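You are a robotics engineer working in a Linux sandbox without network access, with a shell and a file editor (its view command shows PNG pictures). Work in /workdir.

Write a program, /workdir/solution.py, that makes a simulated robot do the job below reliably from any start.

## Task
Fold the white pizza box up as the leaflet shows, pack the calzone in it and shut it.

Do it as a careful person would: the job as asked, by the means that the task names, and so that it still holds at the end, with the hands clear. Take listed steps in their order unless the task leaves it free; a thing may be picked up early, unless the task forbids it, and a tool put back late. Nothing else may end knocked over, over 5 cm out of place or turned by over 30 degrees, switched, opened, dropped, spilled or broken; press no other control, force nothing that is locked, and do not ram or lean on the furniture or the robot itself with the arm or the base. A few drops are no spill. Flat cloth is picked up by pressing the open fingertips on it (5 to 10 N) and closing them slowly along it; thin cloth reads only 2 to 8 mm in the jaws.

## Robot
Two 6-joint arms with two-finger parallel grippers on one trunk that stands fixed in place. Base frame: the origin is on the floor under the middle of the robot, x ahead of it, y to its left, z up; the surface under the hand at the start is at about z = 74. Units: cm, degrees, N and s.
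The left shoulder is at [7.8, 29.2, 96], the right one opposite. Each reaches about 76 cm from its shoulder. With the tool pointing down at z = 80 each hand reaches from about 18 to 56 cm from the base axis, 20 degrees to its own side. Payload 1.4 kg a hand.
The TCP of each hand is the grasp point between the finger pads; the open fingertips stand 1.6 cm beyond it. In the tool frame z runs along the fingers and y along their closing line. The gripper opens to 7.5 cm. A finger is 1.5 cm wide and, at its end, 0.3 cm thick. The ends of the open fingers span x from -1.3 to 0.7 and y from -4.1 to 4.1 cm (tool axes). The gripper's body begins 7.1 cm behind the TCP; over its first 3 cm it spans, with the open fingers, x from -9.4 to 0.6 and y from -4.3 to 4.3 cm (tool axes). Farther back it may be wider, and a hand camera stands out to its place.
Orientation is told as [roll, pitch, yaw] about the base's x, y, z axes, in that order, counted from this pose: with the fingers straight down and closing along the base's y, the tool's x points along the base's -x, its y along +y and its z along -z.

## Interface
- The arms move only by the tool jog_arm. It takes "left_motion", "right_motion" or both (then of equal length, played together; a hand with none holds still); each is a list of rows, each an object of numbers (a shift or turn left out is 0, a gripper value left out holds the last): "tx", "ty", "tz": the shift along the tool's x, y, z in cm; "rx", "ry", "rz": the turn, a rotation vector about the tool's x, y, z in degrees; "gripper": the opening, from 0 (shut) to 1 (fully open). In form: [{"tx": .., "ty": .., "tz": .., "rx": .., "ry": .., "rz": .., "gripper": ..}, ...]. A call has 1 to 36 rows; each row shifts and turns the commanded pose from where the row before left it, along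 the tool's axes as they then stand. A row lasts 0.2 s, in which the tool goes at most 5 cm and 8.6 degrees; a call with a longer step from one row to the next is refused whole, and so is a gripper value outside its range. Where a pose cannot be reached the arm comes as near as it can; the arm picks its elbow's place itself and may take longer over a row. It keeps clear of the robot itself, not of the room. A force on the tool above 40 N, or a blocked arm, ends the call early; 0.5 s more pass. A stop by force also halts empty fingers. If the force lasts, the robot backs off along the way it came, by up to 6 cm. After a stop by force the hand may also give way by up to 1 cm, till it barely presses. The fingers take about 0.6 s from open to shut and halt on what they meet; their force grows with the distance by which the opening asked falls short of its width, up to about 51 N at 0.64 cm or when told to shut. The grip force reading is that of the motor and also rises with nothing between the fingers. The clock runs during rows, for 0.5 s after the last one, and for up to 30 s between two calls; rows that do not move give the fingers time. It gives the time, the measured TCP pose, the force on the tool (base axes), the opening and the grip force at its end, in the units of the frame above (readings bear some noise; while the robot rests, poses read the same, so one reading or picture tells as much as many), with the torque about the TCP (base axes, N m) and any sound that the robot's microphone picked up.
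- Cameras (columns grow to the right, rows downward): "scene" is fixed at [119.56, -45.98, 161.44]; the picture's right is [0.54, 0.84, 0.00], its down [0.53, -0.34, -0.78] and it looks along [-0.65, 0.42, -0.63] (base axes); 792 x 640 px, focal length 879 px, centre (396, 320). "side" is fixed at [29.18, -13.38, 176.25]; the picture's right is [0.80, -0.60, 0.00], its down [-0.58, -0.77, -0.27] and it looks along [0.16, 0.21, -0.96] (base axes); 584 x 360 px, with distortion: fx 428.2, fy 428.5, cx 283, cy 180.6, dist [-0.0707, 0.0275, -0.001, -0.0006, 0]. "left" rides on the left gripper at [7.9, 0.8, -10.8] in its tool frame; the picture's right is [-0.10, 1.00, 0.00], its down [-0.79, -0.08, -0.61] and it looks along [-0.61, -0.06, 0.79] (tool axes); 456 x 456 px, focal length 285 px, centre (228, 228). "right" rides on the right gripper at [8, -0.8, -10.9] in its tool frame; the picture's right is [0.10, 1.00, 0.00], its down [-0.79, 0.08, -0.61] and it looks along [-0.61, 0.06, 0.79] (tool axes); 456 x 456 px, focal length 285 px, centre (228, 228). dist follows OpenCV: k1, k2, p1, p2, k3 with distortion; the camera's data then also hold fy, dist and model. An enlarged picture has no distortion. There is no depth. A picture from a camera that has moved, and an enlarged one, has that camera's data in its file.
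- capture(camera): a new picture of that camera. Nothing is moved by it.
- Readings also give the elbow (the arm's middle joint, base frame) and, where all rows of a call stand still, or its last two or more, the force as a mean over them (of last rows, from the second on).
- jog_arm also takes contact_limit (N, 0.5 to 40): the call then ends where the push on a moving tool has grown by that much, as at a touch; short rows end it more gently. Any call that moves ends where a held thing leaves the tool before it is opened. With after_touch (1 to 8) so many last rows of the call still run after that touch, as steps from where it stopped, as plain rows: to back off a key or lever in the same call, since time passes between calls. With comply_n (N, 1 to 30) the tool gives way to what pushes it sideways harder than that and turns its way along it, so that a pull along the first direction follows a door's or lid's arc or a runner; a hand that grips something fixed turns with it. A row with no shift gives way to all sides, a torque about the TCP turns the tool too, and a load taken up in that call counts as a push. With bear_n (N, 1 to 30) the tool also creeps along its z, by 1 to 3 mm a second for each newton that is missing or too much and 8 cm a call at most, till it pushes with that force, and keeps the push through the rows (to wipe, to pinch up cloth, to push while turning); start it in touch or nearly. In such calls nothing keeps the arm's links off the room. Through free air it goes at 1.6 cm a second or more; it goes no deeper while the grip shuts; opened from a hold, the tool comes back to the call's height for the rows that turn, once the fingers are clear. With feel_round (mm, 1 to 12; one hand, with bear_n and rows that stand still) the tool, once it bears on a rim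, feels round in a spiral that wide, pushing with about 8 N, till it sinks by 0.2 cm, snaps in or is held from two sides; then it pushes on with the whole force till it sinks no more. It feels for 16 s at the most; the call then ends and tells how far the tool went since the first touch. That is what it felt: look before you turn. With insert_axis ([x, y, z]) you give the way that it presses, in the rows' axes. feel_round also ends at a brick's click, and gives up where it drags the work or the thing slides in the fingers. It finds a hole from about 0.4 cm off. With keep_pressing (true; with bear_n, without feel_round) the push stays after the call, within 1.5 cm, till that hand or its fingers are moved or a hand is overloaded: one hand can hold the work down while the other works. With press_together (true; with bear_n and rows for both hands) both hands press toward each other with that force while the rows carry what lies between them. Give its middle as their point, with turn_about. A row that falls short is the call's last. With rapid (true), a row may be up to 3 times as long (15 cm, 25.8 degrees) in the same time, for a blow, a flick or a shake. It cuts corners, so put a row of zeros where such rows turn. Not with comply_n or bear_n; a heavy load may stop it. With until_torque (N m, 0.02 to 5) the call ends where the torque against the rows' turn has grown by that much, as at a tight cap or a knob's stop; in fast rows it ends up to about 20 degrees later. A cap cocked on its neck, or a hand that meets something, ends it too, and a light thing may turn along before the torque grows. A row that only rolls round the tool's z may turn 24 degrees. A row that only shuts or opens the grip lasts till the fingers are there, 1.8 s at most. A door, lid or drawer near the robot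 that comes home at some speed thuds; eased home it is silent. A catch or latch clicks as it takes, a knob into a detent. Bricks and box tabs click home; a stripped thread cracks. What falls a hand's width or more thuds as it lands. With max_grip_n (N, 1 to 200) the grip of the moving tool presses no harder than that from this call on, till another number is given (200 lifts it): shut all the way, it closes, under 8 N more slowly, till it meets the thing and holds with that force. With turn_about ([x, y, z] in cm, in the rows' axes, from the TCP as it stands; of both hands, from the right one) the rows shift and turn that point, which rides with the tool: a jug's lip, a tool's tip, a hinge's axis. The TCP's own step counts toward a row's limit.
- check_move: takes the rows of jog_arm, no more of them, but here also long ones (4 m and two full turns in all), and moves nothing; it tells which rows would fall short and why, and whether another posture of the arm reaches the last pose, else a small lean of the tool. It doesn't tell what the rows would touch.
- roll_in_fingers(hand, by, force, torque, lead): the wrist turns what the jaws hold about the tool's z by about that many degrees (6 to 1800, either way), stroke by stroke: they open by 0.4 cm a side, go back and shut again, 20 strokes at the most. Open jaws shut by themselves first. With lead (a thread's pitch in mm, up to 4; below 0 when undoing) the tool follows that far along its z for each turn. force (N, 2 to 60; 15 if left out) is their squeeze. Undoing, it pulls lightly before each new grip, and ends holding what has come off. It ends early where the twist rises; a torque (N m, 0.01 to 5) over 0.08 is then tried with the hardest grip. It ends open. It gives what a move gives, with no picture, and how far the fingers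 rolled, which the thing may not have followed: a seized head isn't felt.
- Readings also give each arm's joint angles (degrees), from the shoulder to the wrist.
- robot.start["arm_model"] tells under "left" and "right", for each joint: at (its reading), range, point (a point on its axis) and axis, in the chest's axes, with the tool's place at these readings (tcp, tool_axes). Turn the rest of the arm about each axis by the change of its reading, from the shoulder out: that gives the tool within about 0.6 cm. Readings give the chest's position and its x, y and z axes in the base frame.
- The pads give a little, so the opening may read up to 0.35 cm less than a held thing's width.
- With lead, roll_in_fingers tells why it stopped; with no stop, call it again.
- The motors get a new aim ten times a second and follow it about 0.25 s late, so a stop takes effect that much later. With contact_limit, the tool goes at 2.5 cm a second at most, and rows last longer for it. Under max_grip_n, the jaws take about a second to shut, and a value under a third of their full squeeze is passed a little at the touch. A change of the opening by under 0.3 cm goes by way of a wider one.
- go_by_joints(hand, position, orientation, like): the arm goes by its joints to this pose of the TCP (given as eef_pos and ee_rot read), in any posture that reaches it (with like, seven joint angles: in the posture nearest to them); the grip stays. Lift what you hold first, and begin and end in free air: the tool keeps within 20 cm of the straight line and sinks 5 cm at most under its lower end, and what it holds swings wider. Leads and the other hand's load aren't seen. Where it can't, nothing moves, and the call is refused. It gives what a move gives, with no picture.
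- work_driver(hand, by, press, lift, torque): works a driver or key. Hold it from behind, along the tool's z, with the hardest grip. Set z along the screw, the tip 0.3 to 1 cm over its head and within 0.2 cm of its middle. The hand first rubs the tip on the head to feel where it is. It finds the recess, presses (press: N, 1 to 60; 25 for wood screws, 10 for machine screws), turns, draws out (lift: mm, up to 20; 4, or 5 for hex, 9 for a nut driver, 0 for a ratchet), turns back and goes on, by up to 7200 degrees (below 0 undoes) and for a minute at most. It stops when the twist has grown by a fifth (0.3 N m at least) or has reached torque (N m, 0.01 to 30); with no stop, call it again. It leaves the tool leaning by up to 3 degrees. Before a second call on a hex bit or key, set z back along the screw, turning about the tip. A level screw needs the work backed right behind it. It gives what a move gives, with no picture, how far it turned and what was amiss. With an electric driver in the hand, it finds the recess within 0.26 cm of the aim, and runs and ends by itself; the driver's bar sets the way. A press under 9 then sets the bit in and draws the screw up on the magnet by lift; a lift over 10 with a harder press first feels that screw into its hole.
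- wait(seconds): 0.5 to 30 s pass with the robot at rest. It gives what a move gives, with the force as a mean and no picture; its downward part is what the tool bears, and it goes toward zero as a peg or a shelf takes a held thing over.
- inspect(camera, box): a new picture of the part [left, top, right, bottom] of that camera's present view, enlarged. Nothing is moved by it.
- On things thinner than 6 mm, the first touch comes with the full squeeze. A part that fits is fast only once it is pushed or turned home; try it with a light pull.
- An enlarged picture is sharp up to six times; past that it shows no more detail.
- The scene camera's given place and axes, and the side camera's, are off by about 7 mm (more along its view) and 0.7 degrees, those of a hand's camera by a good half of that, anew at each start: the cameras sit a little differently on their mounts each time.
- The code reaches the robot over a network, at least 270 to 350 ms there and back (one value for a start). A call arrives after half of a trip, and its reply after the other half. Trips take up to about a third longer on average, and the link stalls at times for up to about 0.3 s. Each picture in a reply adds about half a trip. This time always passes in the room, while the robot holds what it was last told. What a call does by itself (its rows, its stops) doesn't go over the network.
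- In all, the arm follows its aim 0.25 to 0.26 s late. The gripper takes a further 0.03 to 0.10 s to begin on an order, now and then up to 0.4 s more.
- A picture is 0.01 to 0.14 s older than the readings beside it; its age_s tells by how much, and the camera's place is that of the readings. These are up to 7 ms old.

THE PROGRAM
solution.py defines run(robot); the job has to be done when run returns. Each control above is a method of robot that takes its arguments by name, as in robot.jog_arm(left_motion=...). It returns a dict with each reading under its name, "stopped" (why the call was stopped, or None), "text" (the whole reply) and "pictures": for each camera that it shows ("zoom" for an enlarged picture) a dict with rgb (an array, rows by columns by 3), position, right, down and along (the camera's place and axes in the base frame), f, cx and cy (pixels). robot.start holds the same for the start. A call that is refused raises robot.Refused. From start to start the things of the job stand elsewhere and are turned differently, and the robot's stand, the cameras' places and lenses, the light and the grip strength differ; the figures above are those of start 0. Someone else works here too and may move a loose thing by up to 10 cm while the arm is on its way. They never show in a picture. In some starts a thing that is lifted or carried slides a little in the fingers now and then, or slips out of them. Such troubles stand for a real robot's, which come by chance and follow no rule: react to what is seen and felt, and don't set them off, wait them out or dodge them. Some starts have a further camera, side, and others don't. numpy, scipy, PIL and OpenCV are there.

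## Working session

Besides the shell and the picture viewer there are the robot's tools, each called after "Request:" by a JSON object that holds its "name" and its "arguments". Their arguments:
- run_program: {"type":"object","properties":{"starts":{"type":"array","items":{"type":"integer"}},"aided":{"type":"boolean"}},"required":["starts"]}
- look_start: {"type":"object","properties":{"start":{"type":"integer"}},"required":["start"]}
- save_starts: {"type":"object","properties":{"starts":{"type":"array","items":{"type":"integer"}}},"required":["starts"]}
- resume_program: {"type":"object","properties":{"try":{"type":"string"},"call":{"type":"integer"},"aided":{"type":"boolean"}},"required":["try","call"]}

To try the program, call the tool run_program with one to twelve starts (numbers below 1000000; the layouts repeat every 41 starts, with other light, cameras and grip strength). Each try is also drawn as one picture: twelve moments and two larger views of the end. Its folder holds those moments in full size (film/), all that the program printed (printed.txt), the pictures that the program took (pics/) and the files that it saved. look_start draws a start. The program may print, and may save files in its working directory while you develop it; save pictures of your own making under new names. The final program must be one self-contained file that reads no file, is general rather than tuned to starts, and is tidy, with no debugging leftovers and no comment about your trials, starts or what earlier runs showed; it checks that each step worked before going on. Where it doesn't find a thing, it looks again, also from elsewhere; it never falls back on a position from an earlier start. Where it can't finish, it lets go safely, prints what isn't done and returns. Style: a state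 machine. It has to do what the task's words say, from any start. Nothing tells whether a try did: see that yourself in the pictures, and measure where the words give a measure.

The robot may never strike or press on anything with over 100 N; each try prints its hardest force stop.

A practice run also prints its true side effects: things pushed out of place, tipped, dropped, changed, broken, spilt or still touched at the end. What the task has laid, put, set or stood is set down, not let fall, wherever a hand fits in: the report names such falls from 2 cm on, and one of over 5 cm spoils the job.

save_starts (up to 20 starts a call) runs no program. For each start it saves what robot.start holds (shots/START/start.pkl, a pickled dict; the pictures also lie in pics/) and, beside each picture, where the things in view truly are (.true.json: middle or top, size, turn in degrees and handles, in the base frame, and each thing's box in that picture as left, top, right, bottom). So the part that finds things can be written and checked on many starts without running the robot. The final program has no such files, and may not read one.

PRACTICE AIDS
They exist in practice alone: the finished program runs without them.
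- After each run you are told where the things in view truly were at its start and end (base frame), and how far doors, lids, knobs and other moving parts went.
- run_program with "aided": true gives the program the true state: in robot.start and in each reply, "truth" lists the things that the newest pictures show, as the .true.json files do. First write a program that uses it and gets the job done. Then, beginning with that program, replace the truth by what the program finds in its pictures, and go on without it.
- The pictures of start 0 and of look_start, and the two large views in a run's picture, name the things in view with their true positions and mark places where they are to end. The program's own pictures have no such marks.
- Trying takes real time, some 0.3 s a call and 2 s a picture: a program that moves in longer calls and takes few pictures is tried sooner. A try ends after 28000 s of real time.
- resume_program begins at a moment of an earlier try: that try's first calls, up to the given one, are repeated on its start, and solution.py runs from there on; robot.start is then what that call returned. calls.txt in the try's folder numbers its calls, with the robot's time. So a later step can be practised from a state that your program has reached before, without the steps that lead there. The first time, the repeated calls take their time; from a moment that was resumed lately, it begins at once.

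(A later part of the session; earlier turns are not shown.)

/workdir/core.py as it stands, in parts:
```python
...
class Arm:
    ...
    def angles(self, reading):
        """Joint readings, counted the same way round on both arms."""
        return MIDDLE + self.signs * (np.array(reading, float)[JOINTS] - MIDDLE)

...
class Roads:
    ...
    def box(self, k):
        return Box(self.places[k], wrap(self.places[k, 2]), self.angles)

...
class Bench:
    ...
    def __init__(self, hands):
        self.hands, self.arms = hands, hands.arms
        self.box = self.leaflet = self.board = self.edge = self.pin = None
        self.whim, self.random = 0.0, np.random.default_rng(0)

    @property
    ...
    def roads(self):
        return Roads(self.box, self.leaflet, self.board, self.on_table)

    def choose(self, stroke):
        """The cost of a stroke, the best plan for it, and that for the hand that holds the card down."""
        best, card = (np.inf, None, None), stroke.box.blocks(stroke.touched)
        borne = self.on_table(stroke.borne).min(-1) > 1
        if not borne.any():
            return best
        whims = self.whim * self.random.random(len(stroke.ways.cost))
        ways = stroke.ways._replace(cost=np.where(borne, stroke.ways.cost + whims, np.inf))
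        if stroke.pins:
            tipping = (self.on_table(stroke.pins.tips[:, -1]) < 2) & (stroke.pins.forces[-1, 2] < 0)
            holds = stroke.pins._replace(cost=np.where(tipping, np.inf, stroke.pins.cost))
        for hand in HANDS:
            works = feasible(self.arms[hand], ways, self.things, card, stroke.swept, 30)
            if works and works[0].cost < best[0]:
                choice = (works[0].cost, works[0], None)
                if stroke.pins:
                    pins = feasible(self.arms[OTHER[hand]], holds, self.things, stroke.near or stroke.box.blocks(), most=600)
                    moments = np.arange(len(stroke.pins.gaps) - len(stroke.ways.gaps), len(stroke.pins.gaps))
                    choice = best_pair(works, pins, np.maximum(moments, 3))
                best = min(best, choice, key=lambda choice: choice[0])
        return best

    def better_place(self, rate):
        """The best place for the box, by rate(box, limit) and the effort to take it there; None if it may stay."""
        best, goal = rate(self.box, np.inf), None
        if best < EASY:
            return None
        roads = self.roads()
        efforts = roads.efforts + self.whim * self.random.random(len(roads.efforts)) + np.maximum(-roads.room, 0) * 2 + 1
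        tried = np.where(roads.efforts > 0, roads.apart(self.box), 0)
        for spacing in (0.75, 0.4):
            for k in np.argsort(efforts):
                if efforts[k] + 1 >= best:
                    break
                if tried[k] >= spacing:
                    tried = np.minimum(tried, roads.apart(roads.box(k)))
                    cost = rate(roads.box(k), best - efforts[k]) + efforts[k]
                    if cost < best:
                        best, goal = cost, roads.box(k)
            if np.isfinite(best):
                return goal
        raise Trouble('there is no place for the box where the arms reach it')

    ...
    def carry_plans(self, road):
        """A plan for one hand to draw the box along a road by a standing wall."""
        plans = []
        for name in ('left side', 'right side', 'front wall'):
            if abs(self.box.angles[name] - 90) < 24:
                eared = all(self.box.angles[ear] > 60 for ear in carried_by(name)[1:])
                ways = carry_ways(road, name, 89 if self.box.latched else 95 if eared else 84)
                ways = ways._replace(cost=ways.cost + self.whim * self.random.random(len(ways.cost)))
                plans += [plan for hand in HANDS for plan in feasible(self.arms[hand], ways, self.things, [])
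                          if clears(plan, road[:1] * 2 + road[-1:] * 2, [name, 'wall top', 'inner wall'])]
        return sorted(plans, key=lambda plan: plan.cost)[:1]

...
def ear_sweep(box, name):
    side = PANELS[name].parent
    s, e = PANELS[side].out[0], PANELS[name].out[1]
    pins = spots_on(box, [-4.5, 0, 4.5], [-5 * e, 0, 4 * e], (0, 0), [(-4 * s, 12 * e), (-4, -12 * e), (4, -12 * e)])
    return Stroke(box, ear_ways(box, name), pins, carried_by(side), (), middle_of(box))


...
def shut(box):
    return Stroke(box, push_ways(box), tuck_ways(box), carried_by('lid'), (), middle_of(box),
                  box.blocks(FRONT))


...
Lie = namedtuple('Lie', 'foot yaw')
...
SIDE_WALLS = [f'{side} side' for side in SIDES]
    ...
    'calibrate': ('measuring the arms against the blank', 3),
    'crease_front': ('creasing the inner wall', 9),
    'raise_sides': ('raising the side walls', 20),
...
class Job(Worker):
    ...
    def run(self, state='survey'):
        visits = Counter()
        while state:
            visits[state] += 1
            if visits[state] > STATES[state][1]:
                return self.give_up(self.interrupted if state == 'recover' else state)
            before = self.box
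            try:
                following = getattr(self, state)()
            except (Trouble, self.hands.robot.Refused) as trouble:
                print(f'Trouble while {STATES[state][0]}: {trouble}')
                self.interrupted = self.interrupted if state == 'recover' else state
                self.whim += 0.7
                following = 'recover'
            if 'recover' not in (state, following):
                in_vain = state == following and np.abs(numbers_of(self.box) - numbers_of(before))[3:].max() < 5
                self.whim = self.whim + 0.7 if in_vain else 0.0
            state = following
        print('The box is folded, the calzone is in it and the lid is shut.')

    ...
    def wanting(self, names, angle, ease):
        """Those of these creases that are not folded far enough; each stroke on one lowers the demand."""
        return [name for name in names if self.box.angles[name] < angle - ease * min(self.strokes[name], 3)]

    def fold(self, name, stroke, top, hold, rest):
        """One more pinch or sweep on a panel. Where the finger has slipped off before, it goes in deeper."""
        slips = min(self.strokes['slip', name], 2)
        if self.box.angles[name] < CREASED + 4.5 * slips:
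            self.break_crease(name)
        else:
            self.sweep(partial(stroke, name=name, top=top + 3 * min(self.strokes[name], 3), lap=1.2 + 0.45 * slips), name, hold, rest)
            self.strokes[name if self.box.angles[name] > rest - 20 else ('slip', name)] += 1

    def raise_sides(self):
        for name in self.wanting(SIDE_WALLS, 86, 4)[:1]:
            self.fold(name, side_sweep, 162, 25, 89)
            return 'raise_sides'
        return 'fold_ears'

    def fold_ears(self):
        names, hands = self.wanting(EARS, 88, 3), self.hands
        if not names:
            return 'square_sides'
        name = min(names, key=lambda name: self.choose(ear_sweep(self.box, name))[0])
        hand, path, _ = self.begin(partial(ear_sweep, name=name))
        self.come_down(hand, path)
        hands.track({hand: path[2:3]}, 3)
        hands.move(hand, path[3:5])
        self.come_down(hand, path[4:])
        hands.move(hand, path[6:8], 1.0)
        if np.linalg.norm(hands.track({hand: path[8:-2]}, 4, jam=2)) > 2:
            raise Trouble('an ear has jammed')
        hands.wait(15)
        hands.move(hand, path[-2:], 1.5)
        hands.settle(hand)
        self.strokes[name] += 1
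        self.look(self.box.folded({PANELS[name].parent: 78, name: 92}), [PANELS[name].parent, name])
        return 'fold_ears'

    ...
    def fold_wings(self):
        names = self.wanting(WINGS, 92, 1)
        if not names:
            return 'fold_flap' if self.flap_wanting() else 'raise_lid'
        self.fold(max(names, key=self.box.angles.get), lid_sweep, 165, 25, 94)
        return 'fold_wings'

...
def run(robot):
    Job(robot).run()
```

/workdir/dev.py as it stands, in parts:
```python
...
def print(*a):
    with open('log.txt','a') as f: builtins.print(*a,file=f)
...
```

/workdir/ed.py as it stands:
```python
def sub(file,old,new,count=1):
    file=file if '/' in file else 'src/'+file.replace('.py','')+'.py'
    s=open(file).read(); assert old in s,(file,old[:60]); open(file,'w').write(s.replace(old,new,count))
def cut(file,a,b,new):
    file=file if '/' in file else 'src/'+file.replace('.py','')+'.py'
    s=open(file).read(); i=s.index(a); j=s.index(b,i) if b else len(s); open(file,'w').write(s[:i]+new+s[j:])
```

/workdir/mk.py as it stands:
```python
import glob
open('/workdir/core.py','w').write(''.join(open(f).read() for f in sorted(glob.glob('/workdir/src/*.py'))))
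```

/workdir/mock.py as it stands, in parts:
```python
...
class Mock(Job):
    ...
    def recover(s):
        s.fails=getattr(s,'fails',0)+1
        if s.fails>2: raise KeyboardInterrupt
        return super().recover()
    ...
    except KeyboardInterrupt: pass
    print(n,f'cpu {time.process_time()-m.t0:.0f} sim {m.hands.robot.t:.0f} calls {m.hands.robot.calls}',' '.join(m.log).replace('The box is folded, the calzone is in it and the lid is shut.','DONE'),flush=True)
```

View /workdir/v/top.png

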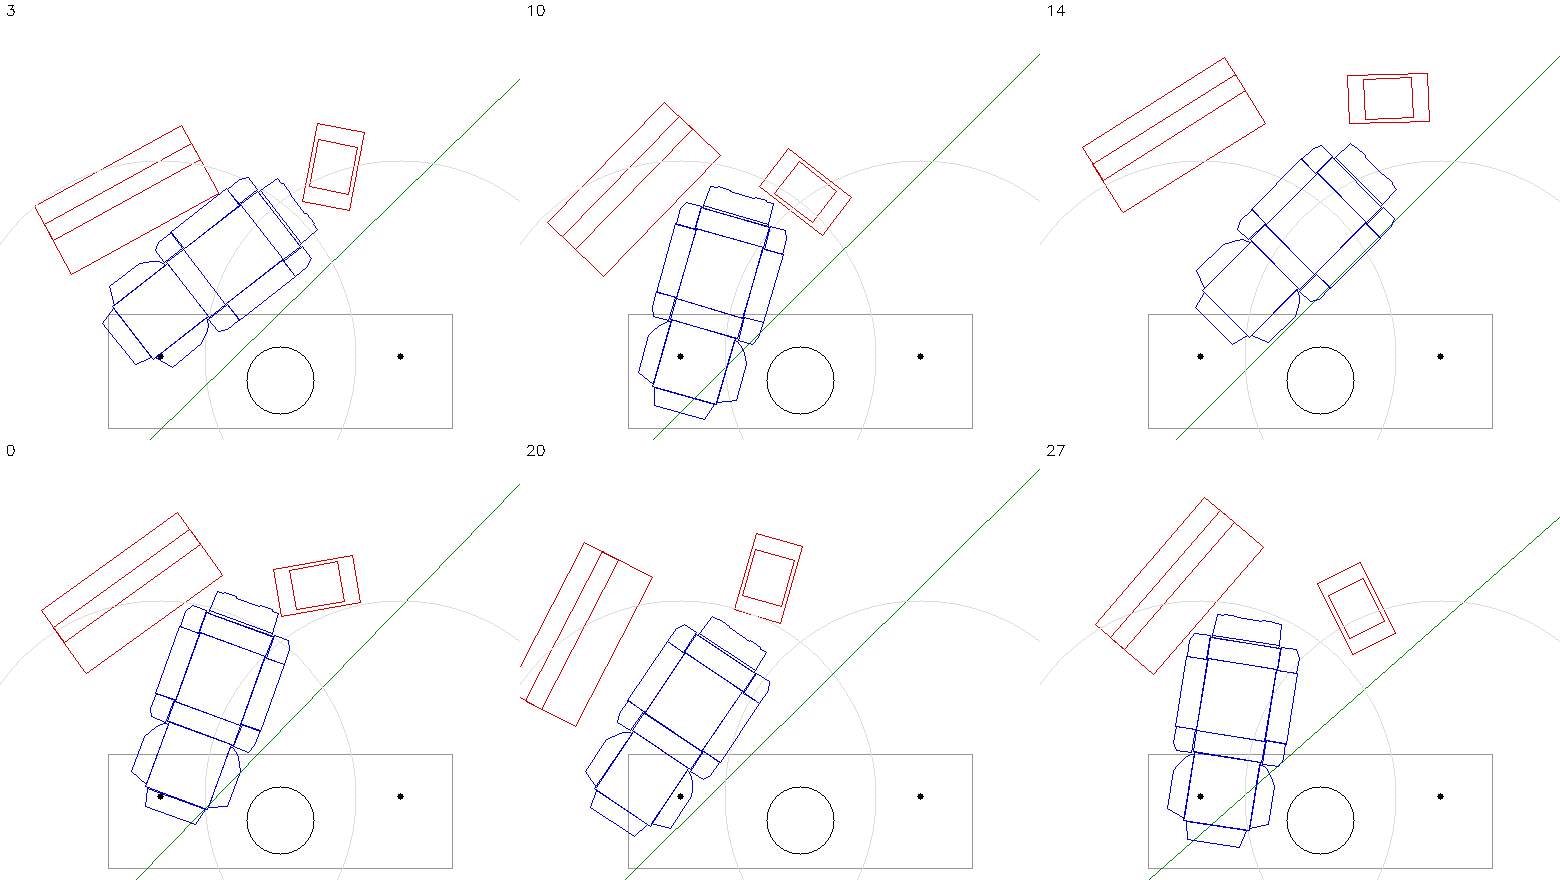

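```bash
cd /workdir; python3 - <<'E'
from ed import *
sub('k_job',"""        name = min(names, key=lambda name: self.choose(ear_sweep(self.box, name))[0])
""","""        name = self.one_of(sorted(names, key=lambda name: self.choose(ear_sweep(self.box, name))[0]))
""")
sub('k_job',"self.fold(max(names, key=self.box.angles.get), lid_sweep","self.fold(self.one_of(sorted(names, key=lambda name: -round(self.box.angles[name] / 10))), lid_sweep")
sub('k_job',"""        for name in self.wanting(SIDE_WALLS, 86, 4)[:1]:
            self.fold(name, side_sweep, 162, 25, 89)
            return 'raise_sides'
        return 'fold_ears'
""","""        names = self.wanting(SIDE_WALLS, 86, 4)
        if not names:
            return 'fold_ears'
        self.fold(self.one_of(sorted(names, key=lambda name: -round(self.box.angles[name] / 10))), side_sweep, 162, 25, 89)
        return 'raise_sides'
""")
sub('k_job',"""    def fold(self, name,""","""    def one_of(self, names):
        \"\"\"The first of these; after each setback, the next.\"\"\"
        return names[self.setbacks % len(names)]

    def fold(self, name,""")
sub('k_job',"                self.whim += 0.7\n","                self.setbacks += 1\n")
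sub('k_job',"self.whim = self.whim + 0.7 if in_vain else 0.0","self.setbacks = self.setbacks + 1 if in_vain else 0")
sub('f_work',"        self.whim, self.random = 0.0, np.random.default_rng(0)\n","""        self.setbacks, self.random = 0, np.random.default_rng(0)

    def whims(self, count):
        \"\"\"Random costs that make the choices differ after a setback.\"\"\"
        return 0.7 * self.setbacks * self.random.random(count)
""")
sub('f_work',"""        whims = self.whim * self.random.random(len(stroke.ways.cost))
        ways = stroke.ways._replace(cost=np.where(borne, stroke.ways.cost + whims, np.inf))
""","""        ways = stroke.ways._replace(cost=np.where(borne, stroke.ways.cost + self.whims(len(stroke.ways.cost)), np.inf))
""")
sub('f_work',"self.whim * self.random.random(len(roads.efforts))","self.whims(len(roads.efforts))")
sub('f_work',"self.whim * self.random.random(len(ways.cost))","self.whims(len(ways.cost))")
sub('./mock.py',"if s.fails>2:","if s.fails>4:")
E
python3 mk.py; grep -n whim core.py | cut -c1-80
cat > t16.py <<'E'
from mock import *
for a in sys.argv[1:]:
    n,dx,dy=map(float,a.split(',')); n=int(n)
    m=Mock(n); m.board[:2]+=(dx,dy); m.cz=Lie(m.cz.foot+[dx,dy,0],m.cz.yaw); core.print=lambda x:m.log.append('<'+x.replace('Trouble while ','').replace('there is no place for the box where the arms reach it','NOPLACE')+'>')
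    try: m.run('crease_front')
    except KeyboardInterrupt: pass
    builtins.print(a,f'cpu {time.process_time()-m.t0:.0f} sim {m.hands.robot.t:.0f}',' '.join(m.log).replace('The box is folded, the calzone is in it and the lid is shut.','DONE'),flush=True)
E
(python3 t16.py 3,0,0 3,4,0 14,-4,0 > m1.txt 2>&1 &) ; python3 t16.py 10,0,0 10,4,-1 10,8,-3 10,3,-3; sleep 45; cat m1.txt
```

```text
804:    def whims(self, count):
863:        ways = stroke.ways._replace(cost=np.where(borne, stroke.ways.cost + 
884:        efforts = roads.efforts + self.whims(len(roads.efforts)) + np.maximu
915:                ways = ways._replace(cost=ways.cost + self.whims(len(ways.co
10,0,0 cpu 8 sim 275 iw:4 ls:2 ls:1 rs:0 rs:2 [35,24,54 1s] Cl ls:8 <folding the ears in: NOPLACE> ls:inf <folding the ears in: NOPLACE> ls:inf <folding the ears in: NOPLACE> ls:inf <folding the ears in: NOPLACE> ls:inf <folding the ears in: NOPLACE>
10,4,-1 cpu 10 sim 407 iw:4 ls:2 ls:1 rs:0 rs:2 [35,18,74 1s] Cl ls:5 rs:6 [33,18,34 1s] Cl rs:5 <folding the ears in: NOPLACE> rs:inf <folding the ears in: NOPLACE> rs:inf <folding the ears in: NOPLACE> rs:inf <folding the ears in: NOPLACE> rs:inf <folding the ears in: NOPLACE>
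10,8,-3 cpu 31 sim 1022 iw:4 ls:2 ls:1 rs:0 rs:2 [35,16,70 1s] Cl ls:5 rs:4 [35,14,34 1s] Cl rs:5 [41,18,50 2s] Cl ls:10 ls:0 rs:0 [29,2,6 1s] Cl fw:1 [33,-4,-2 0s] Cr lf:0 lf:1 [29,-2,-18 1s] Cr llw:1 [31,-4,-38 2s] Cr llw:3 [37,4,22 1s] Cr rlw:1 [33,-6,14 1s] Cr rlw:6 [33,0,2 1s] Cr bw:0 bw:4 bw:4 <DONE>
10,3,-3 cpu 12 sim 419 iw:4 ls:2 ls:1 rs:0 rs:2 [35,22,54 1s] Cl ls:5 [35,18,38 0s] Cl rs:6 <folding the ears in: NOPLACE> rs:inf [35,18,70 1s] Cl rs:5 <folding the ears in: NOPLACE> rs:inf <folding the ears in: NOPLACE> rs:inf <folding the ears in: NOPLACE> rs:inf <folding the ears in: NOPLACE>
3,0,0 cpu 27 sim 782 iw:2 [26,14,66 1s] S ls:8 ls:1 rs:1 rs:1 ls:2 rs:13 [48,4,86 2s] Cr Cr ls:3 rs:3 ls:1 rs:0 [30,6,18 1s] Cl fw:1 [32,-8,6 1s] Cr lf:0 lf:1 <folding the wings of the lid: NOPLACE> lf:inf rlw:2 [28,-6,-2 2s] Cr rlw:2 <folding the wings of the lid: NOPLACE> rlw:inf <folding the wings of the lid: NOPLACE> rlw:inf <folding the wings of the lid: NOPLACE> rlw:inf <folding the wings of the lid: NOPLACE>
3,4,0 cpu 69 sim 813 iw:0 [38,6,46 1s] S ls:0 ls:1 rs:2 [32,-0,18 1s] Cl rs:1 ls:1 rs:2 [34,8,30 1s] Cl rs:6 [46,6,82 1s] Cl ls:3 ls:0 rs:1 [30,2,14 1s] Cl fw:1 [32,-6,14 1s] Cr lf:1 lf:1 [38,-16,-2 1s] Cr llw:1 <folding the wings of the lid: NOPLACE> llw:inf [34,-6,14 0s] Cr rlw:0 <folding the wings of the lid: NOPLACE> rlw:inf [36,-14,10 1s] Cr rlw:4 <folding the wings of the lid: NOPLACE> rlw:inf <folding the wings of the lid: NOPLACE> rlw:inf <folding the wings of the lid: NOPLACE>
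```

Request:
{"name": "run_program", "arguments": {"starts": [213,214,226,230,231,232,234,205,207,209,210,211], "aided": true}}

```text
start 213: the program ran to its end; ended at 1716 s after 926 calls; force stops 0; side effects: none; picture: runs/094_start213/film.png
truly, at the start (base frame, cm): white pizza box middle [32.0, 7.9, 74.1], turned 24.0 degrees; calzone middle [60.7, -10.1, 76.7], turned -115.0 degrees; white pizza box inside top [31.9, 8.0, 74.3], turned 24.0 degrees; white pizza box left front ear middle [26.4, -7.5, 74.1], turned to 0.0 degrees (shut 90.0, open 0.0); white pizza box wall top middle [38.0, -5.7, 74.1], turned to 0.0 degrees (shut 90.0, open 0.0); white pizza box inner wall middle [39.2, -8.4, 74.1], turned to 0.0 degrees (shut 90.0, open 0.0); white pizza box front wall middle [36.8, -3.0, 74.1], turned to 0.0 degrees (shut 90.0, open 0.0); white pizza box left side middle [21.7, 3.3, 74.1], turned to -0.0 degrees (shut 90.0, open 0.0); white pizza box right front ear middle [47.1, 1.7, 74.1], turned to 0.0 degrees (shut 90.0, open 0.0); white pizza box back wall middle [27.2, 18.7, 74.1], turned to -0.0 degrees (shut 90.0, open 0.0); white pizza box left back ear middle [16.9, 14.1, 74.2], turned to 0.0 degrees (shut 90.0, open 0.0); white pizza box right side middle [42.4, 12.4, 74.1], turned to -0.0 degrees (shut 90.0, open 0.0); white pizza box right back ear middle [37.6, 23.2, 74.2], turned to 0.0 degrees (shut 90.0, open 0.0); white pizza box lid middle [22.7, 29.0, 74.1], turned to 0.0 degrees (shut 90.0, open 0.0); white pizza box left lid wing middle [13.1, 25.2, 74.1], turned to 0.0 degrees (shut 90.0, open 0.0); serving board middle [60.7, -10.1, 74.6], turned 155.0 degrees
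truly, at the end (base frame, cm): white pizza box middle [30.6, 12.2, 74.1], turned -172.0 degrees; calzone middle [30.2, 12.8, 75.8], turned -136.0 degrees; white pizza box inside top [30.6, 12.0, 74.3], turned -172.0 degrees; white pizza box lid middle [30.7, 11.5, 79.1], turned to 94.1 degrees (shut 90.0, open 0.0); white pizza box right lid wing middle [22.7, 10.7, 77.0], turned to 95.7 degrees (shut 90.0, open 0.0); white pizza box wall top middle [29.4, 21.0, 79.5], turned to 86.6 degrees (shut 90.0, open 0.0); white pizza box right side middle [22.0, 11.0, 76.8], turned to 89.6 degrees (shut 90.0, open 0.0); white pizza box lid flap middle [29.5, 20.2, 76.6], turned to 85.8 degrees (shut 90.0, open 0.0); white pizza box inner wall middle [29.4, 20.6, 76.9], turned to 92.6 degrees (shut 90.0, open 0.0); white pizza box back wall middle [31.8, 3.0, 76.8], turned to 88.1 degrees (shut 90.0, open 0.0); white pizza box right back ear middle [26.1, 2.7, 76.8], turned to 90.3 degrees (shut 90.0, open 0.0); white pizza box front wall middle [29.3, 21.3, 76.8], turned to 89.5 degrees (shut 90.0, open 0.0); white pizza box left lid wing middle [38.7, 12.9, 77.0], turned to 92.3 degrees (shut 90.0, open 0.0); white pizza box right front ear middle [23.7, 20.2, 76.8], turned to 89.6 degrees (shut 90.0, open 0.0); white pizza box left side middle [39.2, 13.4, 76.8], turned to 89.6 degrees (shut 90.0, open 0.0); white pizza box left back ear middle [37.4, 4.2, 76.8], turned to 89.8 degrees (shut 90.0, open 0.0)
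truly, parts that move: white pizza box left front ear turns from 90 (shut) to 0 (open) degrees: 0 at the start, -63.2 to 149 on the way, 89.6 at the end; white pizza box wall top turns from 90 (shut) to 0 (open) degrees: 0 at the start, 0 to 90.1 on the way, 86.6 at the end; white pizza box inner wall turns from 90 (shut) to 0 (open) degrees: 0 at the start, 0 to 122.7 on the way, 92.6 at the end; white pizza box front wall turns from 90 (shut) to 0 (open) degrees: 0 at the start, -0.9 to 90.6 on the way, 89.5 at the end; white pizza box left side turns from 90 (shut) to 0 (open) degrees: -0 at the start, -0 to 157.3 on the way, 89.6 at the end; white pizza box right front ear turns from 90 (shut) to 0 (open) degrees: 0 at the start, -27.9 to 151.3 on the way, 89.6 at the end; white pizza box back wall turns from 90 (shut) to 0 (open) degrees: -0 at the start, -9 to 90.5 on the way, 88.1 at the end; white pizza box left back ear turns from 90 (shut) to 0 (open) degrees: 0 at the start, -66.9 to 151.1 on the way, 89.8 at the end

start 214: the program ran to its end; ended at 2157 s after 1123 calls; force stops 1, the hardest at 40 N; side effects: takeout box flap is still touched; takeout box roll is still touched; picture: runs/094_start214/film.png
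truly, at the start (base frame, cm): white pizza box middle [51.3, 17.8, 74.1], turned 15.0 degrees; calzone middle [60.4, -15.1, 76.7], turned 172.0 degrees; white pizza box inside top [51.2, 18.0, 74.3], turned 15.0 degrees; white pizza box left back ear middle [37.3, 26.1, 74.1], turned to 0.0 degrees (shut 90.0, open 0.0); white pizza box left side middle [40.4, 14.8, 74.1], turned to 0.0 degrees (shut 90.0, open 0.0); white pizza box back wall middle [48.2, 29.2, 74.1], turned to -0.0 degrees (shut 90.0, open 0.0); white pizza box left lid wing middle [35.2, 37.7, 74.1], turned to 0.0 degrees (shut 90.0, open 0.0); white pizza box left front ear middle [43.5, 3.5, 74.1], turned to -0.0 degrees (shut 90.0, open 0.0); white pizza box lid middle [45.2, 40.1, 74.1], turned to 0.0 degrees (shut 90.0, open 0.0); white pizza box front wall middle [54.4, 6.4, 74.1], turned to -0.0 degrees (shut 90.0, open 0.0); white pizza box wall top middle [55.2, 3.5, 74.1], turned to -0.0 degrees (shut 90.0, open 0.0); white pizza box right back ear middle [59.1, 32.1, 74.1], turned to 0.0 degrees (shut 90.0, open 0.0); white pizza box right side middle [62.2, 20.8, 74.1], turned to -0.0 degrees (shut 90.0, open 0.0); white pizza box inner wall middle [56.0, 0.7, 74.1], turned to -0.0 degrees (shut 90.0, open 0.0); white pizza box right lid wing middle [55.0, 43.2, 74.1], turned to 0.0 degrees (shut 90.0, open 0.0); white pizza box lid flap middle [42.3, 50.5, 74.1], turned to 0.0 degrees (shut 90.0, open 0.0)
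truly, at the end (base frame, cm): white pizza box middle [44.3, 17.7, 74.1], turned 166.0 degrees; calzone middle [47.0, 15.8, 75.6], turned -100.0 degrees; white pizza box inside top [44.3, 17.6, 74.3], turned 166.0 degrees; white pizza box wall top middle [46.5, 26.3, 79.5], turned to 83.3 degrees (shut 90.0, open 0.0); white pizza box lid flap middle [46.2, 25.2, 79.6], turned to 96.9 degrees (shut 90.0, open 0.0); white pizza box inner wall middle [46.4, 26.0, 76.9], turned to 95.9 degrees (shut 90.0, open 0.0); white pizza box front wall middle [46.5, 26.6, 76.8], turned to 89.5 degrees (shut 90.0, open 0.0); white pizza box right front ear middle [40.9, 27.7, 76.9], turned to 89.6 degrees (shut 90.0, open 0.0); white pizza box left front ear middle [52.1, 24.9, 76.9], turned to 89.6 degrees (shut 90.0, open 0.0); white pizza box lid middle [44.1, 16.9, 80.6], turned to 85.2 degrees (shut 90.0, open 0.0); white pizza box right lid wing middle [36.5, 19.5, 78.6], turned to 96.7 degrees (shut 90.0, open 0.0); white pizza box left lid wing middle [52.1, 15.6, 78.6], turned to 93.6 degrees (shut 90.0, open 0.0); white pizza box right side middle [35.9, 19.9, 76.8], turned to 88.9 degrees (shut 90.0, open 0.0); white pizza box left side middle [52.7, 15.6, 76.8], turned to 88.9 degrees (shut 90.0, open 0.0); white pizza box back wall middle [42.0, 8.7, 76.8], turned to 87.0 degrees (shut 90.0, open 0.0); white pizza box right back ear middle [36.6, 10.6, 76.9], turned to 89.4 degrees (shut 90.0, open 0.0)
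truly, parts that move: white pizza box left back ear turns from 90 (shut) to 0 (open) degrees: 0 at the start, -25.3 to 156.1 on the way, 92.4 at the end; white pizza box left side turns from 90 (shut) to 0 (open) degrees: 0 at the start, -0.1 to 145.3 on the way, 88.9 at the end; white pizza box back wall turns from 90 (shut) to 0 (open) degrees: -0 at the start, -3.4 to 90.6 on the way, 87 at the end; white pizza box left lid wing turns from 90 (shut) to 0 (open) degrees: 0 at the start, 0 to 159.5 on the way, 93.6 at the end; white pizza box left front ear turns from 90 (shut) to 0 (open) degrees: -0 at the start, -25.3 to 152.2 on the way, 89.6 at the end; white pizza box lid turns from 90 (shut) to 0 (open) degrees: 0 at the start, -6 to 88.2 on the way, 85.2 at the end; white pizza box front wall turns from 90 (shut) to 0 (open) degrees: -0 at the start, -0.5 to 90.5 on the way, 89.5 at the end; white pizza box wall top turns from 90 (shut) to 0 (open) degrees: -0 at the start, -0.3 to 84.4 on the way, 83.3 at the end

start 226: the program ran to its end; ended at 1851 s after 1076 calls; force stops 0; side effects: takeout box front is still touched; picture: runs/094_start226/film.png
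truly, at the start (base frame, cm): white pizza box middle [44.7, 6.4, 74.1], turned 65.0 degrees; calzone middle [66.9, -17.8, 76.7], turned 153.0 degrees; white pizza box inside top [44.6, 6.5, 74.3], turned 65.0 degrees; white pizza box right back ear middle [38.8, 21.6, 74.1], turned to 0.0 degrees (shut 90.0, open 0.0); white pizza box back wall middle [34.0, 11.4, 74.1], turned to -0.0 degrees (shut 90.0, open 0.0); white pizza box right lid wing middle [27.7, 25.6, 74.1], turned to 0.0 degrees (shut 90.0, open 0.0); white pizza box lid middle [23.7, 16.1, 74.1], turned to -0.0 degrees (shut 90.0, open 0.0); white pizza box right side middle [49.4, 16.7, 74.1], turned to -0.0 degrees (shut 90.0, open 0.0); white pizza box left back ear middle [29.3, 1.1, 74.1], turned to 0.0 degrees (shut 90.0, open 0.0); white pizza box left lid wing middle [19.1, 6.9, 74.1], turned to 0.0 degrees (shut 90.0, open 0.0); white pizza box lid flap middle [13.9, 20.6, 74.1], turned to 0.0 degrees (shut 90.0, open 0.0); white pizza box left side middle [40.0, -3.8, 74.1], turned to 0.0 degrees (shut 90.0, open 0.0); white pizza box right front ear middle [60.1, 11.8, 74.1], turned to -0.0 degrees (shut 90.0, open 0.0); white pizza box front wall middle [55.5, 1.5, 74.1], turned to -0.0 degrees (shut 90.0, open 0.0); white pizza box wall top middle [58.2, 0.3, 74.1], turned to -0.0 degrees (shut 90.0, open 0.0); white pizza box left front ear middle [50.7, -8.7, 74.1], turned to -0.0 degrees (shut 90.0, open 0.0)
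truly, at the end (base frame, cm): white pizza box middle [45.2, -3.3, 74.1], turned -4.0 degrees; calzone middle [44.4, -4.1, 75.8], turned 149.0 degrees; white pizza box inside top [45.2, -3.1, 74.3], turned -4.0 degrees; white pizza box front wall middle [44.5, -12.4, 76.8], turned to 89.5 degrees (shut 90.0, open 0.0); white pizza box wall top middle [44.5, -12.1, 79.5], turned to 87.4 degrees (shut 90.0, open 0.0); white pizza box inner wall middle [44.5, -11.7, 76.9], turned to 91.8 degrees (shut 90.0, open 0.0); white pizza box right front ear middle [50.2, -12.5, 76.8], turned to 89.6 degrees (shut 90.0, open 0.0); white pizza box left front ear middle [38.8, -11.7, 76.8], turned to 89.6 degrees (shut 90.0, open 0.0); white pizza box lid flap middle [45.7, 3.5, 95.7], turned to 66.8 degrees (shut 90.0, open 0.0); white pizza box right side middle [53.8, -3.9, 76.8], turned to 90.6 degrees (shut 90.0, open 0.0); white pizza box left side middle [36.5, -2.6, 76.8], turned to 90.1 degrees (shut 90.0, open 0.0); white pizza box lid middle [46.0, 7.4, 86.8], turned to 50.3 degrees (shut 90.0, open 0.0); white pizza box left lid wing middle [37.7, 5.9, 86.7], turned to 91.0 degrees (shut 90.0, open 0.0); white pizza box right lid wing middle [53.9, 4.7, 86.7], turned to 92.8 degrees (shut 90.0, open 0.0); white pizza box right back ear middle [51.5, 5.1, 76.8], turned to 89.5 degrees (shut 90.0, open 0.0); white pizza box left back ear middle [40.1, 6.0, 76.8], turned to 89.0 degrees (shut 90.0, open 0.0)
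truly, parts that move: white pizza box right back ear turns from 90 (shut) to 0 (open) degrees: 0 at the start, -75.2 to 149.8 on the way, 89.5 at the end; white pizza box back wall turns from 90 (shut) to 0 (open) degrees: -0 at the start, -0.8 to 90.5 on the way, 68.2 at the end; white pizza box right lid wing turns from 90 (shut) to 0 (open) degrees: 0 at the start, 0 to 159.5 on the way, 92.8 at the end; white pizza box lid turns from 90 (shut) to 0 (open) degrees: -0 at the start, -4.3 to 85.7 on the way, 50.3 at the end; white pizza box right side turns from 90 (shut) to 0 (open) degrees: -0 at the start, -0 to 159.9 on the way, 90.6 at the end; white pizza box left back ear turns from 90 (shut) to 0 (open) degrees: 0 at the start, -74.9 to 148.9 on the way, 89 at the end; white pizza box left lid wing turns from 90 (shut) to 0 (open) degrees: 0 at the start, 0 to 166.1 on the way, 91 at the end; white pizza box lid flap turns from 90 (shut) to 0 (open) degrees: 0 at the start, 0 to 119 on the way, 66.8 at the end

start 230: the program ran to its end; ended at 1638 s after 855 calls; force stops 0; side effects: none; picture: runs/094_start230/film.png
truly, at the start (base frame, cm): white pizza box middle [36.4, 17.2, 74.1], turned 37.0 degrees; calzone middle [62.0, -4.8, 76.7], turned 174.0 degrees; white pizza box inside top [36.3, 17.3, 74.3], turned 37.0 degrees; white pizza box back wall middle [29.2, 26.6, 74.1], turned to -0.0 degrees (shut 90.0, open 0.0); white pizza box left back ear middle [20.3, 19.7, 74.1], turned to 0.0 degrees (shut 90.0, open 0.0); white pizza box right back ear middle [38.3, 33.4, 74.1], turned to 0.0 degrees (shut 90.0, open 0.0); white pizza box left side middle [27.4, 10.3, 74.1], turned to 0.0 degrees (shut 90.0, open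 0.0); white pizza box right side middle [45.4, 24.0, 74.1], turned to 0.0 degrees (shut 90.0, open 0.0); white pizza box lid middle [22.4, 35.6, 74.1], turned to 0.0 degrees (shut 90.0, open 0.0); white pizza box left lid wing middle [14.0, 29.7, 74.1], turned to 0.0 degrees (shut 90.0, open 0.0); white pizza box front wall middle [43.5, 7.8, 74.1], turned to -0.0 degrees (shut 90.0, open 0.0); white pizza box right lid wing middle [30.3, 42.1, 74.1], turned to 0.0 degrees (shut 90.0, open 0.0); white pizza box left front ear middle [34.5, 1.0, 74.1], turned to -0.0 degrees (shut 90.0, open 0.0); white pizza box wall top middle [45.3, 5.4, 74.1], turned to -0.0 degrees (shut 90.0, open 0.0); white pizza box right front ear middle [52.5, 14.7, 74.1], turned to -0.0 degrees (shut 90.0, open 0.0); white pizza box inner wall middle [47.1, 3.1, 74.1], turned to -0.0 degrees (shut 90.0, open 0.0)
truly, at the end (base frame, cm): white pizza box middle [43.4, 13.8, 74.1], turned 161.0 degrees; calzone middle [42.2, 13.7, 75.8], turned 175.0 degrees; white pizza box inside top [43.3, 13.6, 74.3], turned 161.0 degrees; white pizza box right front ear middle [40.9, 24.0, 76.8], turned to 89.6 degrees (shut 90.0, open 0.0); white pizza box wall top middle [46.3, 22.1, 79.5], turned to 87.9 degrees (shut 90.0, open 0.0); white pizza box right lid wing middle [35.7, 16.1, 77.6], turned to 95.1 degrees (shut 90.0, open 0.0); white pizza box right side middle [35.2, 16.6, 76.8], turned to 89.1 degrees (shut 90.0, open 0.0); white pizza box lid flap middle [46.0, 21.4, 77.7], turned to 88.5 degrees (shut 90.0, open 0.0); white pizza box front wall middle [46.4, 22.5, 76.8], turned to 89.5 degrees (shut 90.0, open 0.0); white pizza box inner wall middle [46.2, 21.8, 76.9], turned to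 91.3 degrees (shut 90.0, open 0.0); pizza box leaflet middle [58.4, 48.4, 87.3], turned -50.0 degrees; white pizza box lid middle [43.2, 13.1, 79.7], turned to 91.0 degrees (shut 90.0, open 0.0); white pizza box left front ear middle [51.7, 20.2, 76.8], turned to 89.6 degrees (shut 90.0, open 0.0)
truly, parts that move: white pizza box back wall turns from 90 (shut) to 0 (open) degrees: -0 at the start, -0.4 to 90.5 on the way, 87.5 at the end; white pizza box left back ear turns from 90 (shut) to 0 (open) degrees: 0 at the start, -35.8 to 157.2 on the way, 89.5 at the end; white pizza box right back ear turns from 90 (shut) to 0 (open) degrees: 0 at the start, -71.9 to 155.1 on the way, 89.5 at the end; white pizza box left side turns from 90 (shut) to 0 (open) degrees: 0 at the start, 0 to 148.6 on the way, 89.1 at the end; white pizza box right side turns from 90 (shut) to 0 (open) degrees: 0 at the start, 0 to 158.9 on the way, 89.1 at the end; white pizza box lid turns from 90 (shut) to 0 (open) degrees: 0 at the start, -4.5 to 91 on the way, 91 at the end; white pizza box left lid wing turns from 90 (shut) to 0 (open) degrees: 0 at the start, 0 to 158.8 on the way, 91.7 at the end; white pizza box front wall turns from 90 (shut) to 0 (open) degrees: -0 at the start, -0.2 to 90.6 on the way, 89.5 at the end

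start 231: the program ran to its end; ended at 1191 s after 491 calls; force stops 0; side effects: none; picture: runs/094_start231/film.png
truly, at the start (base frame, cm): white pizza box middle [30.8, 15.5, 74.1], turned 39.0 degrees; calzone middle [57.1, -13.2, 76.7], turned -12.0 degrees; white pizza box inside top [30.7, 15.7, 74.3], turned 39.0 degrees; white pizza box right back ear middle [32.2, 31.8, 74.1], turned to 0.0 degrees (shut 90.0, open 0.0); white pizza box back wall middle [23.4, 24.7, 74.1], turned to -0.0 degrees (shut 90.0, open 0.0); white pizza box right side middle [39.6, 22.6, 74.1], turned to 0.0 degrees (shut 90.0, open 0.0); white pizza box right lid wing middle [24.1, 40.3, 74.1], turned to 0.0 degrees (shut 90.0, open 0.0); white pizza box lid middle [16.3, 33.6, 74.1], turned to 0.0 degrees (shut 90.0, open 0.0); white pizza box left back ear middle [14.6, 17.6, 74.1], turned to 0.0 degrees (shut 90.0, open 0.0); pizza box leaflet middle [53.8, 36.1, 87.3], turned -50.0 degrees; white pizza box left side middle [22.0, 8.4, 74.1], turned to 0.0 degrees (shut 90.0, open 0.0); white pizza box left lid wing middle [8.1, 27.4, 74.1], turned to 0.0 degrees (shut 90.0, open 0.0); white pizza box right front ear middle [47.0, 13.4, 74.1], turned to -0.0 degrees (shut 90.0, open 0.0); white pizza box front wall middle [38.2, 6.3, 74.1], turned to -0.0 degrees (shut 90.0, open 0.0); white pizza box wall top middle [40.1, 4.0, 74.1], turned to -0.0 degrees (shut 90.0, open 0.0); white pizza box lid flap middle [9.5, 42.0, 74.1], turned to 0.0 degrees (shut 90.0, open 0.0)
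truly, at the end (base frame, cm): white pizza box middle [35.3, 13.4, 74.1], turned 67.0 degrees; calzone middle [57.1, -13.2, 76.7], turned -12.0 degrees; white pizza box inside top [35.2, 13.4, 74.3], turned 67.0 degrees; white pizza box right side middle [38.7, 21.6, 76.8], turned to 84.4 degrees (shut 90.0, open 0.0); white pizza box left side middle [31.8, 5.0, 76.8], turned to 81.3 degrees (shut 90.0, open 0.0); white pizza box right back ear middle [27.9, 26.2, 76.8], turned to -1.1 degrees (shut 90.0, open 0.0); white pizza box right front ear middle [49.6, 17.1, 76.8], turned to -1.1 degrees (shut 90.0, open 0.0); white pizza box back wall middle [24.4, 17.9, 74.2], turned to 0.3 degrees (shut 90.0, open 0.0); white pizza box front wall middle [46.2, 8.8, 74.2], turned to 0.1 degrees (shut 90.0, open 0.0); white pizza box wall top middle [49.0, 7.7, 74.2], turned to 0.2 degrees (shut 90.0, open 0.0); white pizza box left back ear middle [21.0, 9.5, 76.8], turned to -1.1 degrees (shut 90.0, open 0.0); white pizza box left front ear middle [42.7, 0.5, 76.8], turned to -1.1 degrees (shut 90.0, open 0.0); white pizza box inner wall middle [51.5, 6.7, 75.3], turned to 26.1 degrees (shut 90.0, open 0.0); pizza box leaflet middle [53.8, 36.1, 87.3], turned -50.0 degrees; white pizza box lid middle [14.0, 22.3, 74.2], turned to -0.3 degrees (shut 90.0, open 0.0); white pizza box right lid wing middle [17.6, 31.9, 74.2], turned to 0.1 degrees (shut 90.0, open 0.0)
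truly, parts that move: white pizza box right back ear turns from 90 (shut) to 0 (open) degrees: 0 at the start, -14.3 to 0.2 on the way, -1.1 at the end; white pizza box back wall turns from 90 (shut) to 0 (open) degrees: -0 at the start, -0 to 0.3 on the way, 0.3 at the end; white pizza box right side turns from 90 (shut) to 0 (open) degrees: 0 at the start, 0 to 141.6 on the way, 84.4 at the end; white pizza box right lid wing turns from 90 (shut) to 0 (open) degrees: 0 at the start, 0 to 0.1 on the way, 0.1 at the end; white pizza box lid turns from 90 (shut) to 0 (open) degrees: 0 at the start, -0.4 to 0 on the way, -0.3 at the end; white pizza box left back ear turns from 90 (shut) to 0 (open) degrees: 0 at the start, -4.3 to 0.3 on the way, -1.1 at the end; white pizza box left side turns from 90 (shut) to 0 (open) degrees: 0 at the start, 0 to 136.7 on the way, 81.3 at the end; white pizza box left lid wing turns from 90 (shut) to 0 (open) degrees: 0 at the start, 0 to 0.2 on the way, 0.1 at the end

start 232: the program ran to its end; ended at 1850 s after 996 calls; force stops 0; side effects: none; picture: runs/094_start232/film.png
truly, at the start (base frame, cm): white pizza box middle [30.1, 21.0, 74.1], turned 81.0 degrees; calzone middle [53.0, -9.0, 76.7], turned 26.0 degrees; white pizza box inside top [29.9, 21.0, 74.3], turned 81.0 degrees; white pizza box right side middle [31.9, 32.1, 74.1], turned to -0.0 degrees (shut 90.0, open 0.0); white pizza box back wall middle [18.4, 22.9, 74.1], turned to -0.0 degrees (shut 90.0, open 0.0); white pizza box right back ear middle [20.3, 34.0, 74.1], turned to 0.0 degrees (shut 90.0, open 0.0); white pizza box front wall middle [41.8, 19.0, 74.1], turned to -0.0 degrees (shut 90.0, open 0.0); white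 pizza box right front ear middle [43.5, 30.2, 74.1], turned to -0.0 degrees (shut 90.0, open 0.0); white pizza box left side middle [28.2, 9.8, 74.1], turned to 0.0 degrees (shut 90.0, open 0.0); white pizza box wall top middle [44.7, 18.5, 74.1], turned to -0.0 degrees (shut 90.0, open 0.0); white pizza box inner wall middle [47.6, 18.1, 74.1], turned to -0.0 degrees (shut 90.0, open 0.0); white pizza box left back ear middle [16.7, 11.7, 74.1], turned to 0.0 degrees (shut 90.0, open 0.0); white pizza box left front ear middle [39.8, 7.9, 74.1], turned to -0.0 degrees (shut 90.0, open 0.0); white pizza box lid middle [7.3, 24.7, 74.1], turned to 0.0 degrees (shut 90.0, open 0.0); white pizza box right lid wing middle [8.6, 34.9, 74.1], turned to 0.0 degrees (shut 90.0, open 0.0); pizza box leaflet middle [58.2, 34.9, 87.3], turned -40.0 degrees
truly, at the end (base frame, cm): white pizza box middle [34.9, 3.7, 74.1], turned 15.0 degrees; calzone middle [34.1, 2.9, 75.8], turned 20.0 degrees; white pizza box inside top [34.8, 3.8, 74.3], turned 15.0 degrees; pizza box leaflet middle [58.3, 35.0, 87.3], turned -40.0 degrees; white pizza box back wall middle [32.5, 12.6, 76.8], turned to 87.8 degrees (shut 90.0, open 0.0); white pizza box right back ear middle [38.0, 13.7, 76.8], turned to 89.5 degrees (shut 90.0, open 0.0); white pizza box left back ear middle [27.0, 10.7, 76.8], turned to 89.6 degrees (shut 90.0, open 0.0); white pizza box wall top middle [37.2, -4.9, 79.5], turned to 86.3 degrees (shut 90.0, open 0.0); white pizza box left front ear middle [31.7, -6.4, 76.8], turned to 89.6 degrees (shut 90.0, open 0.0)
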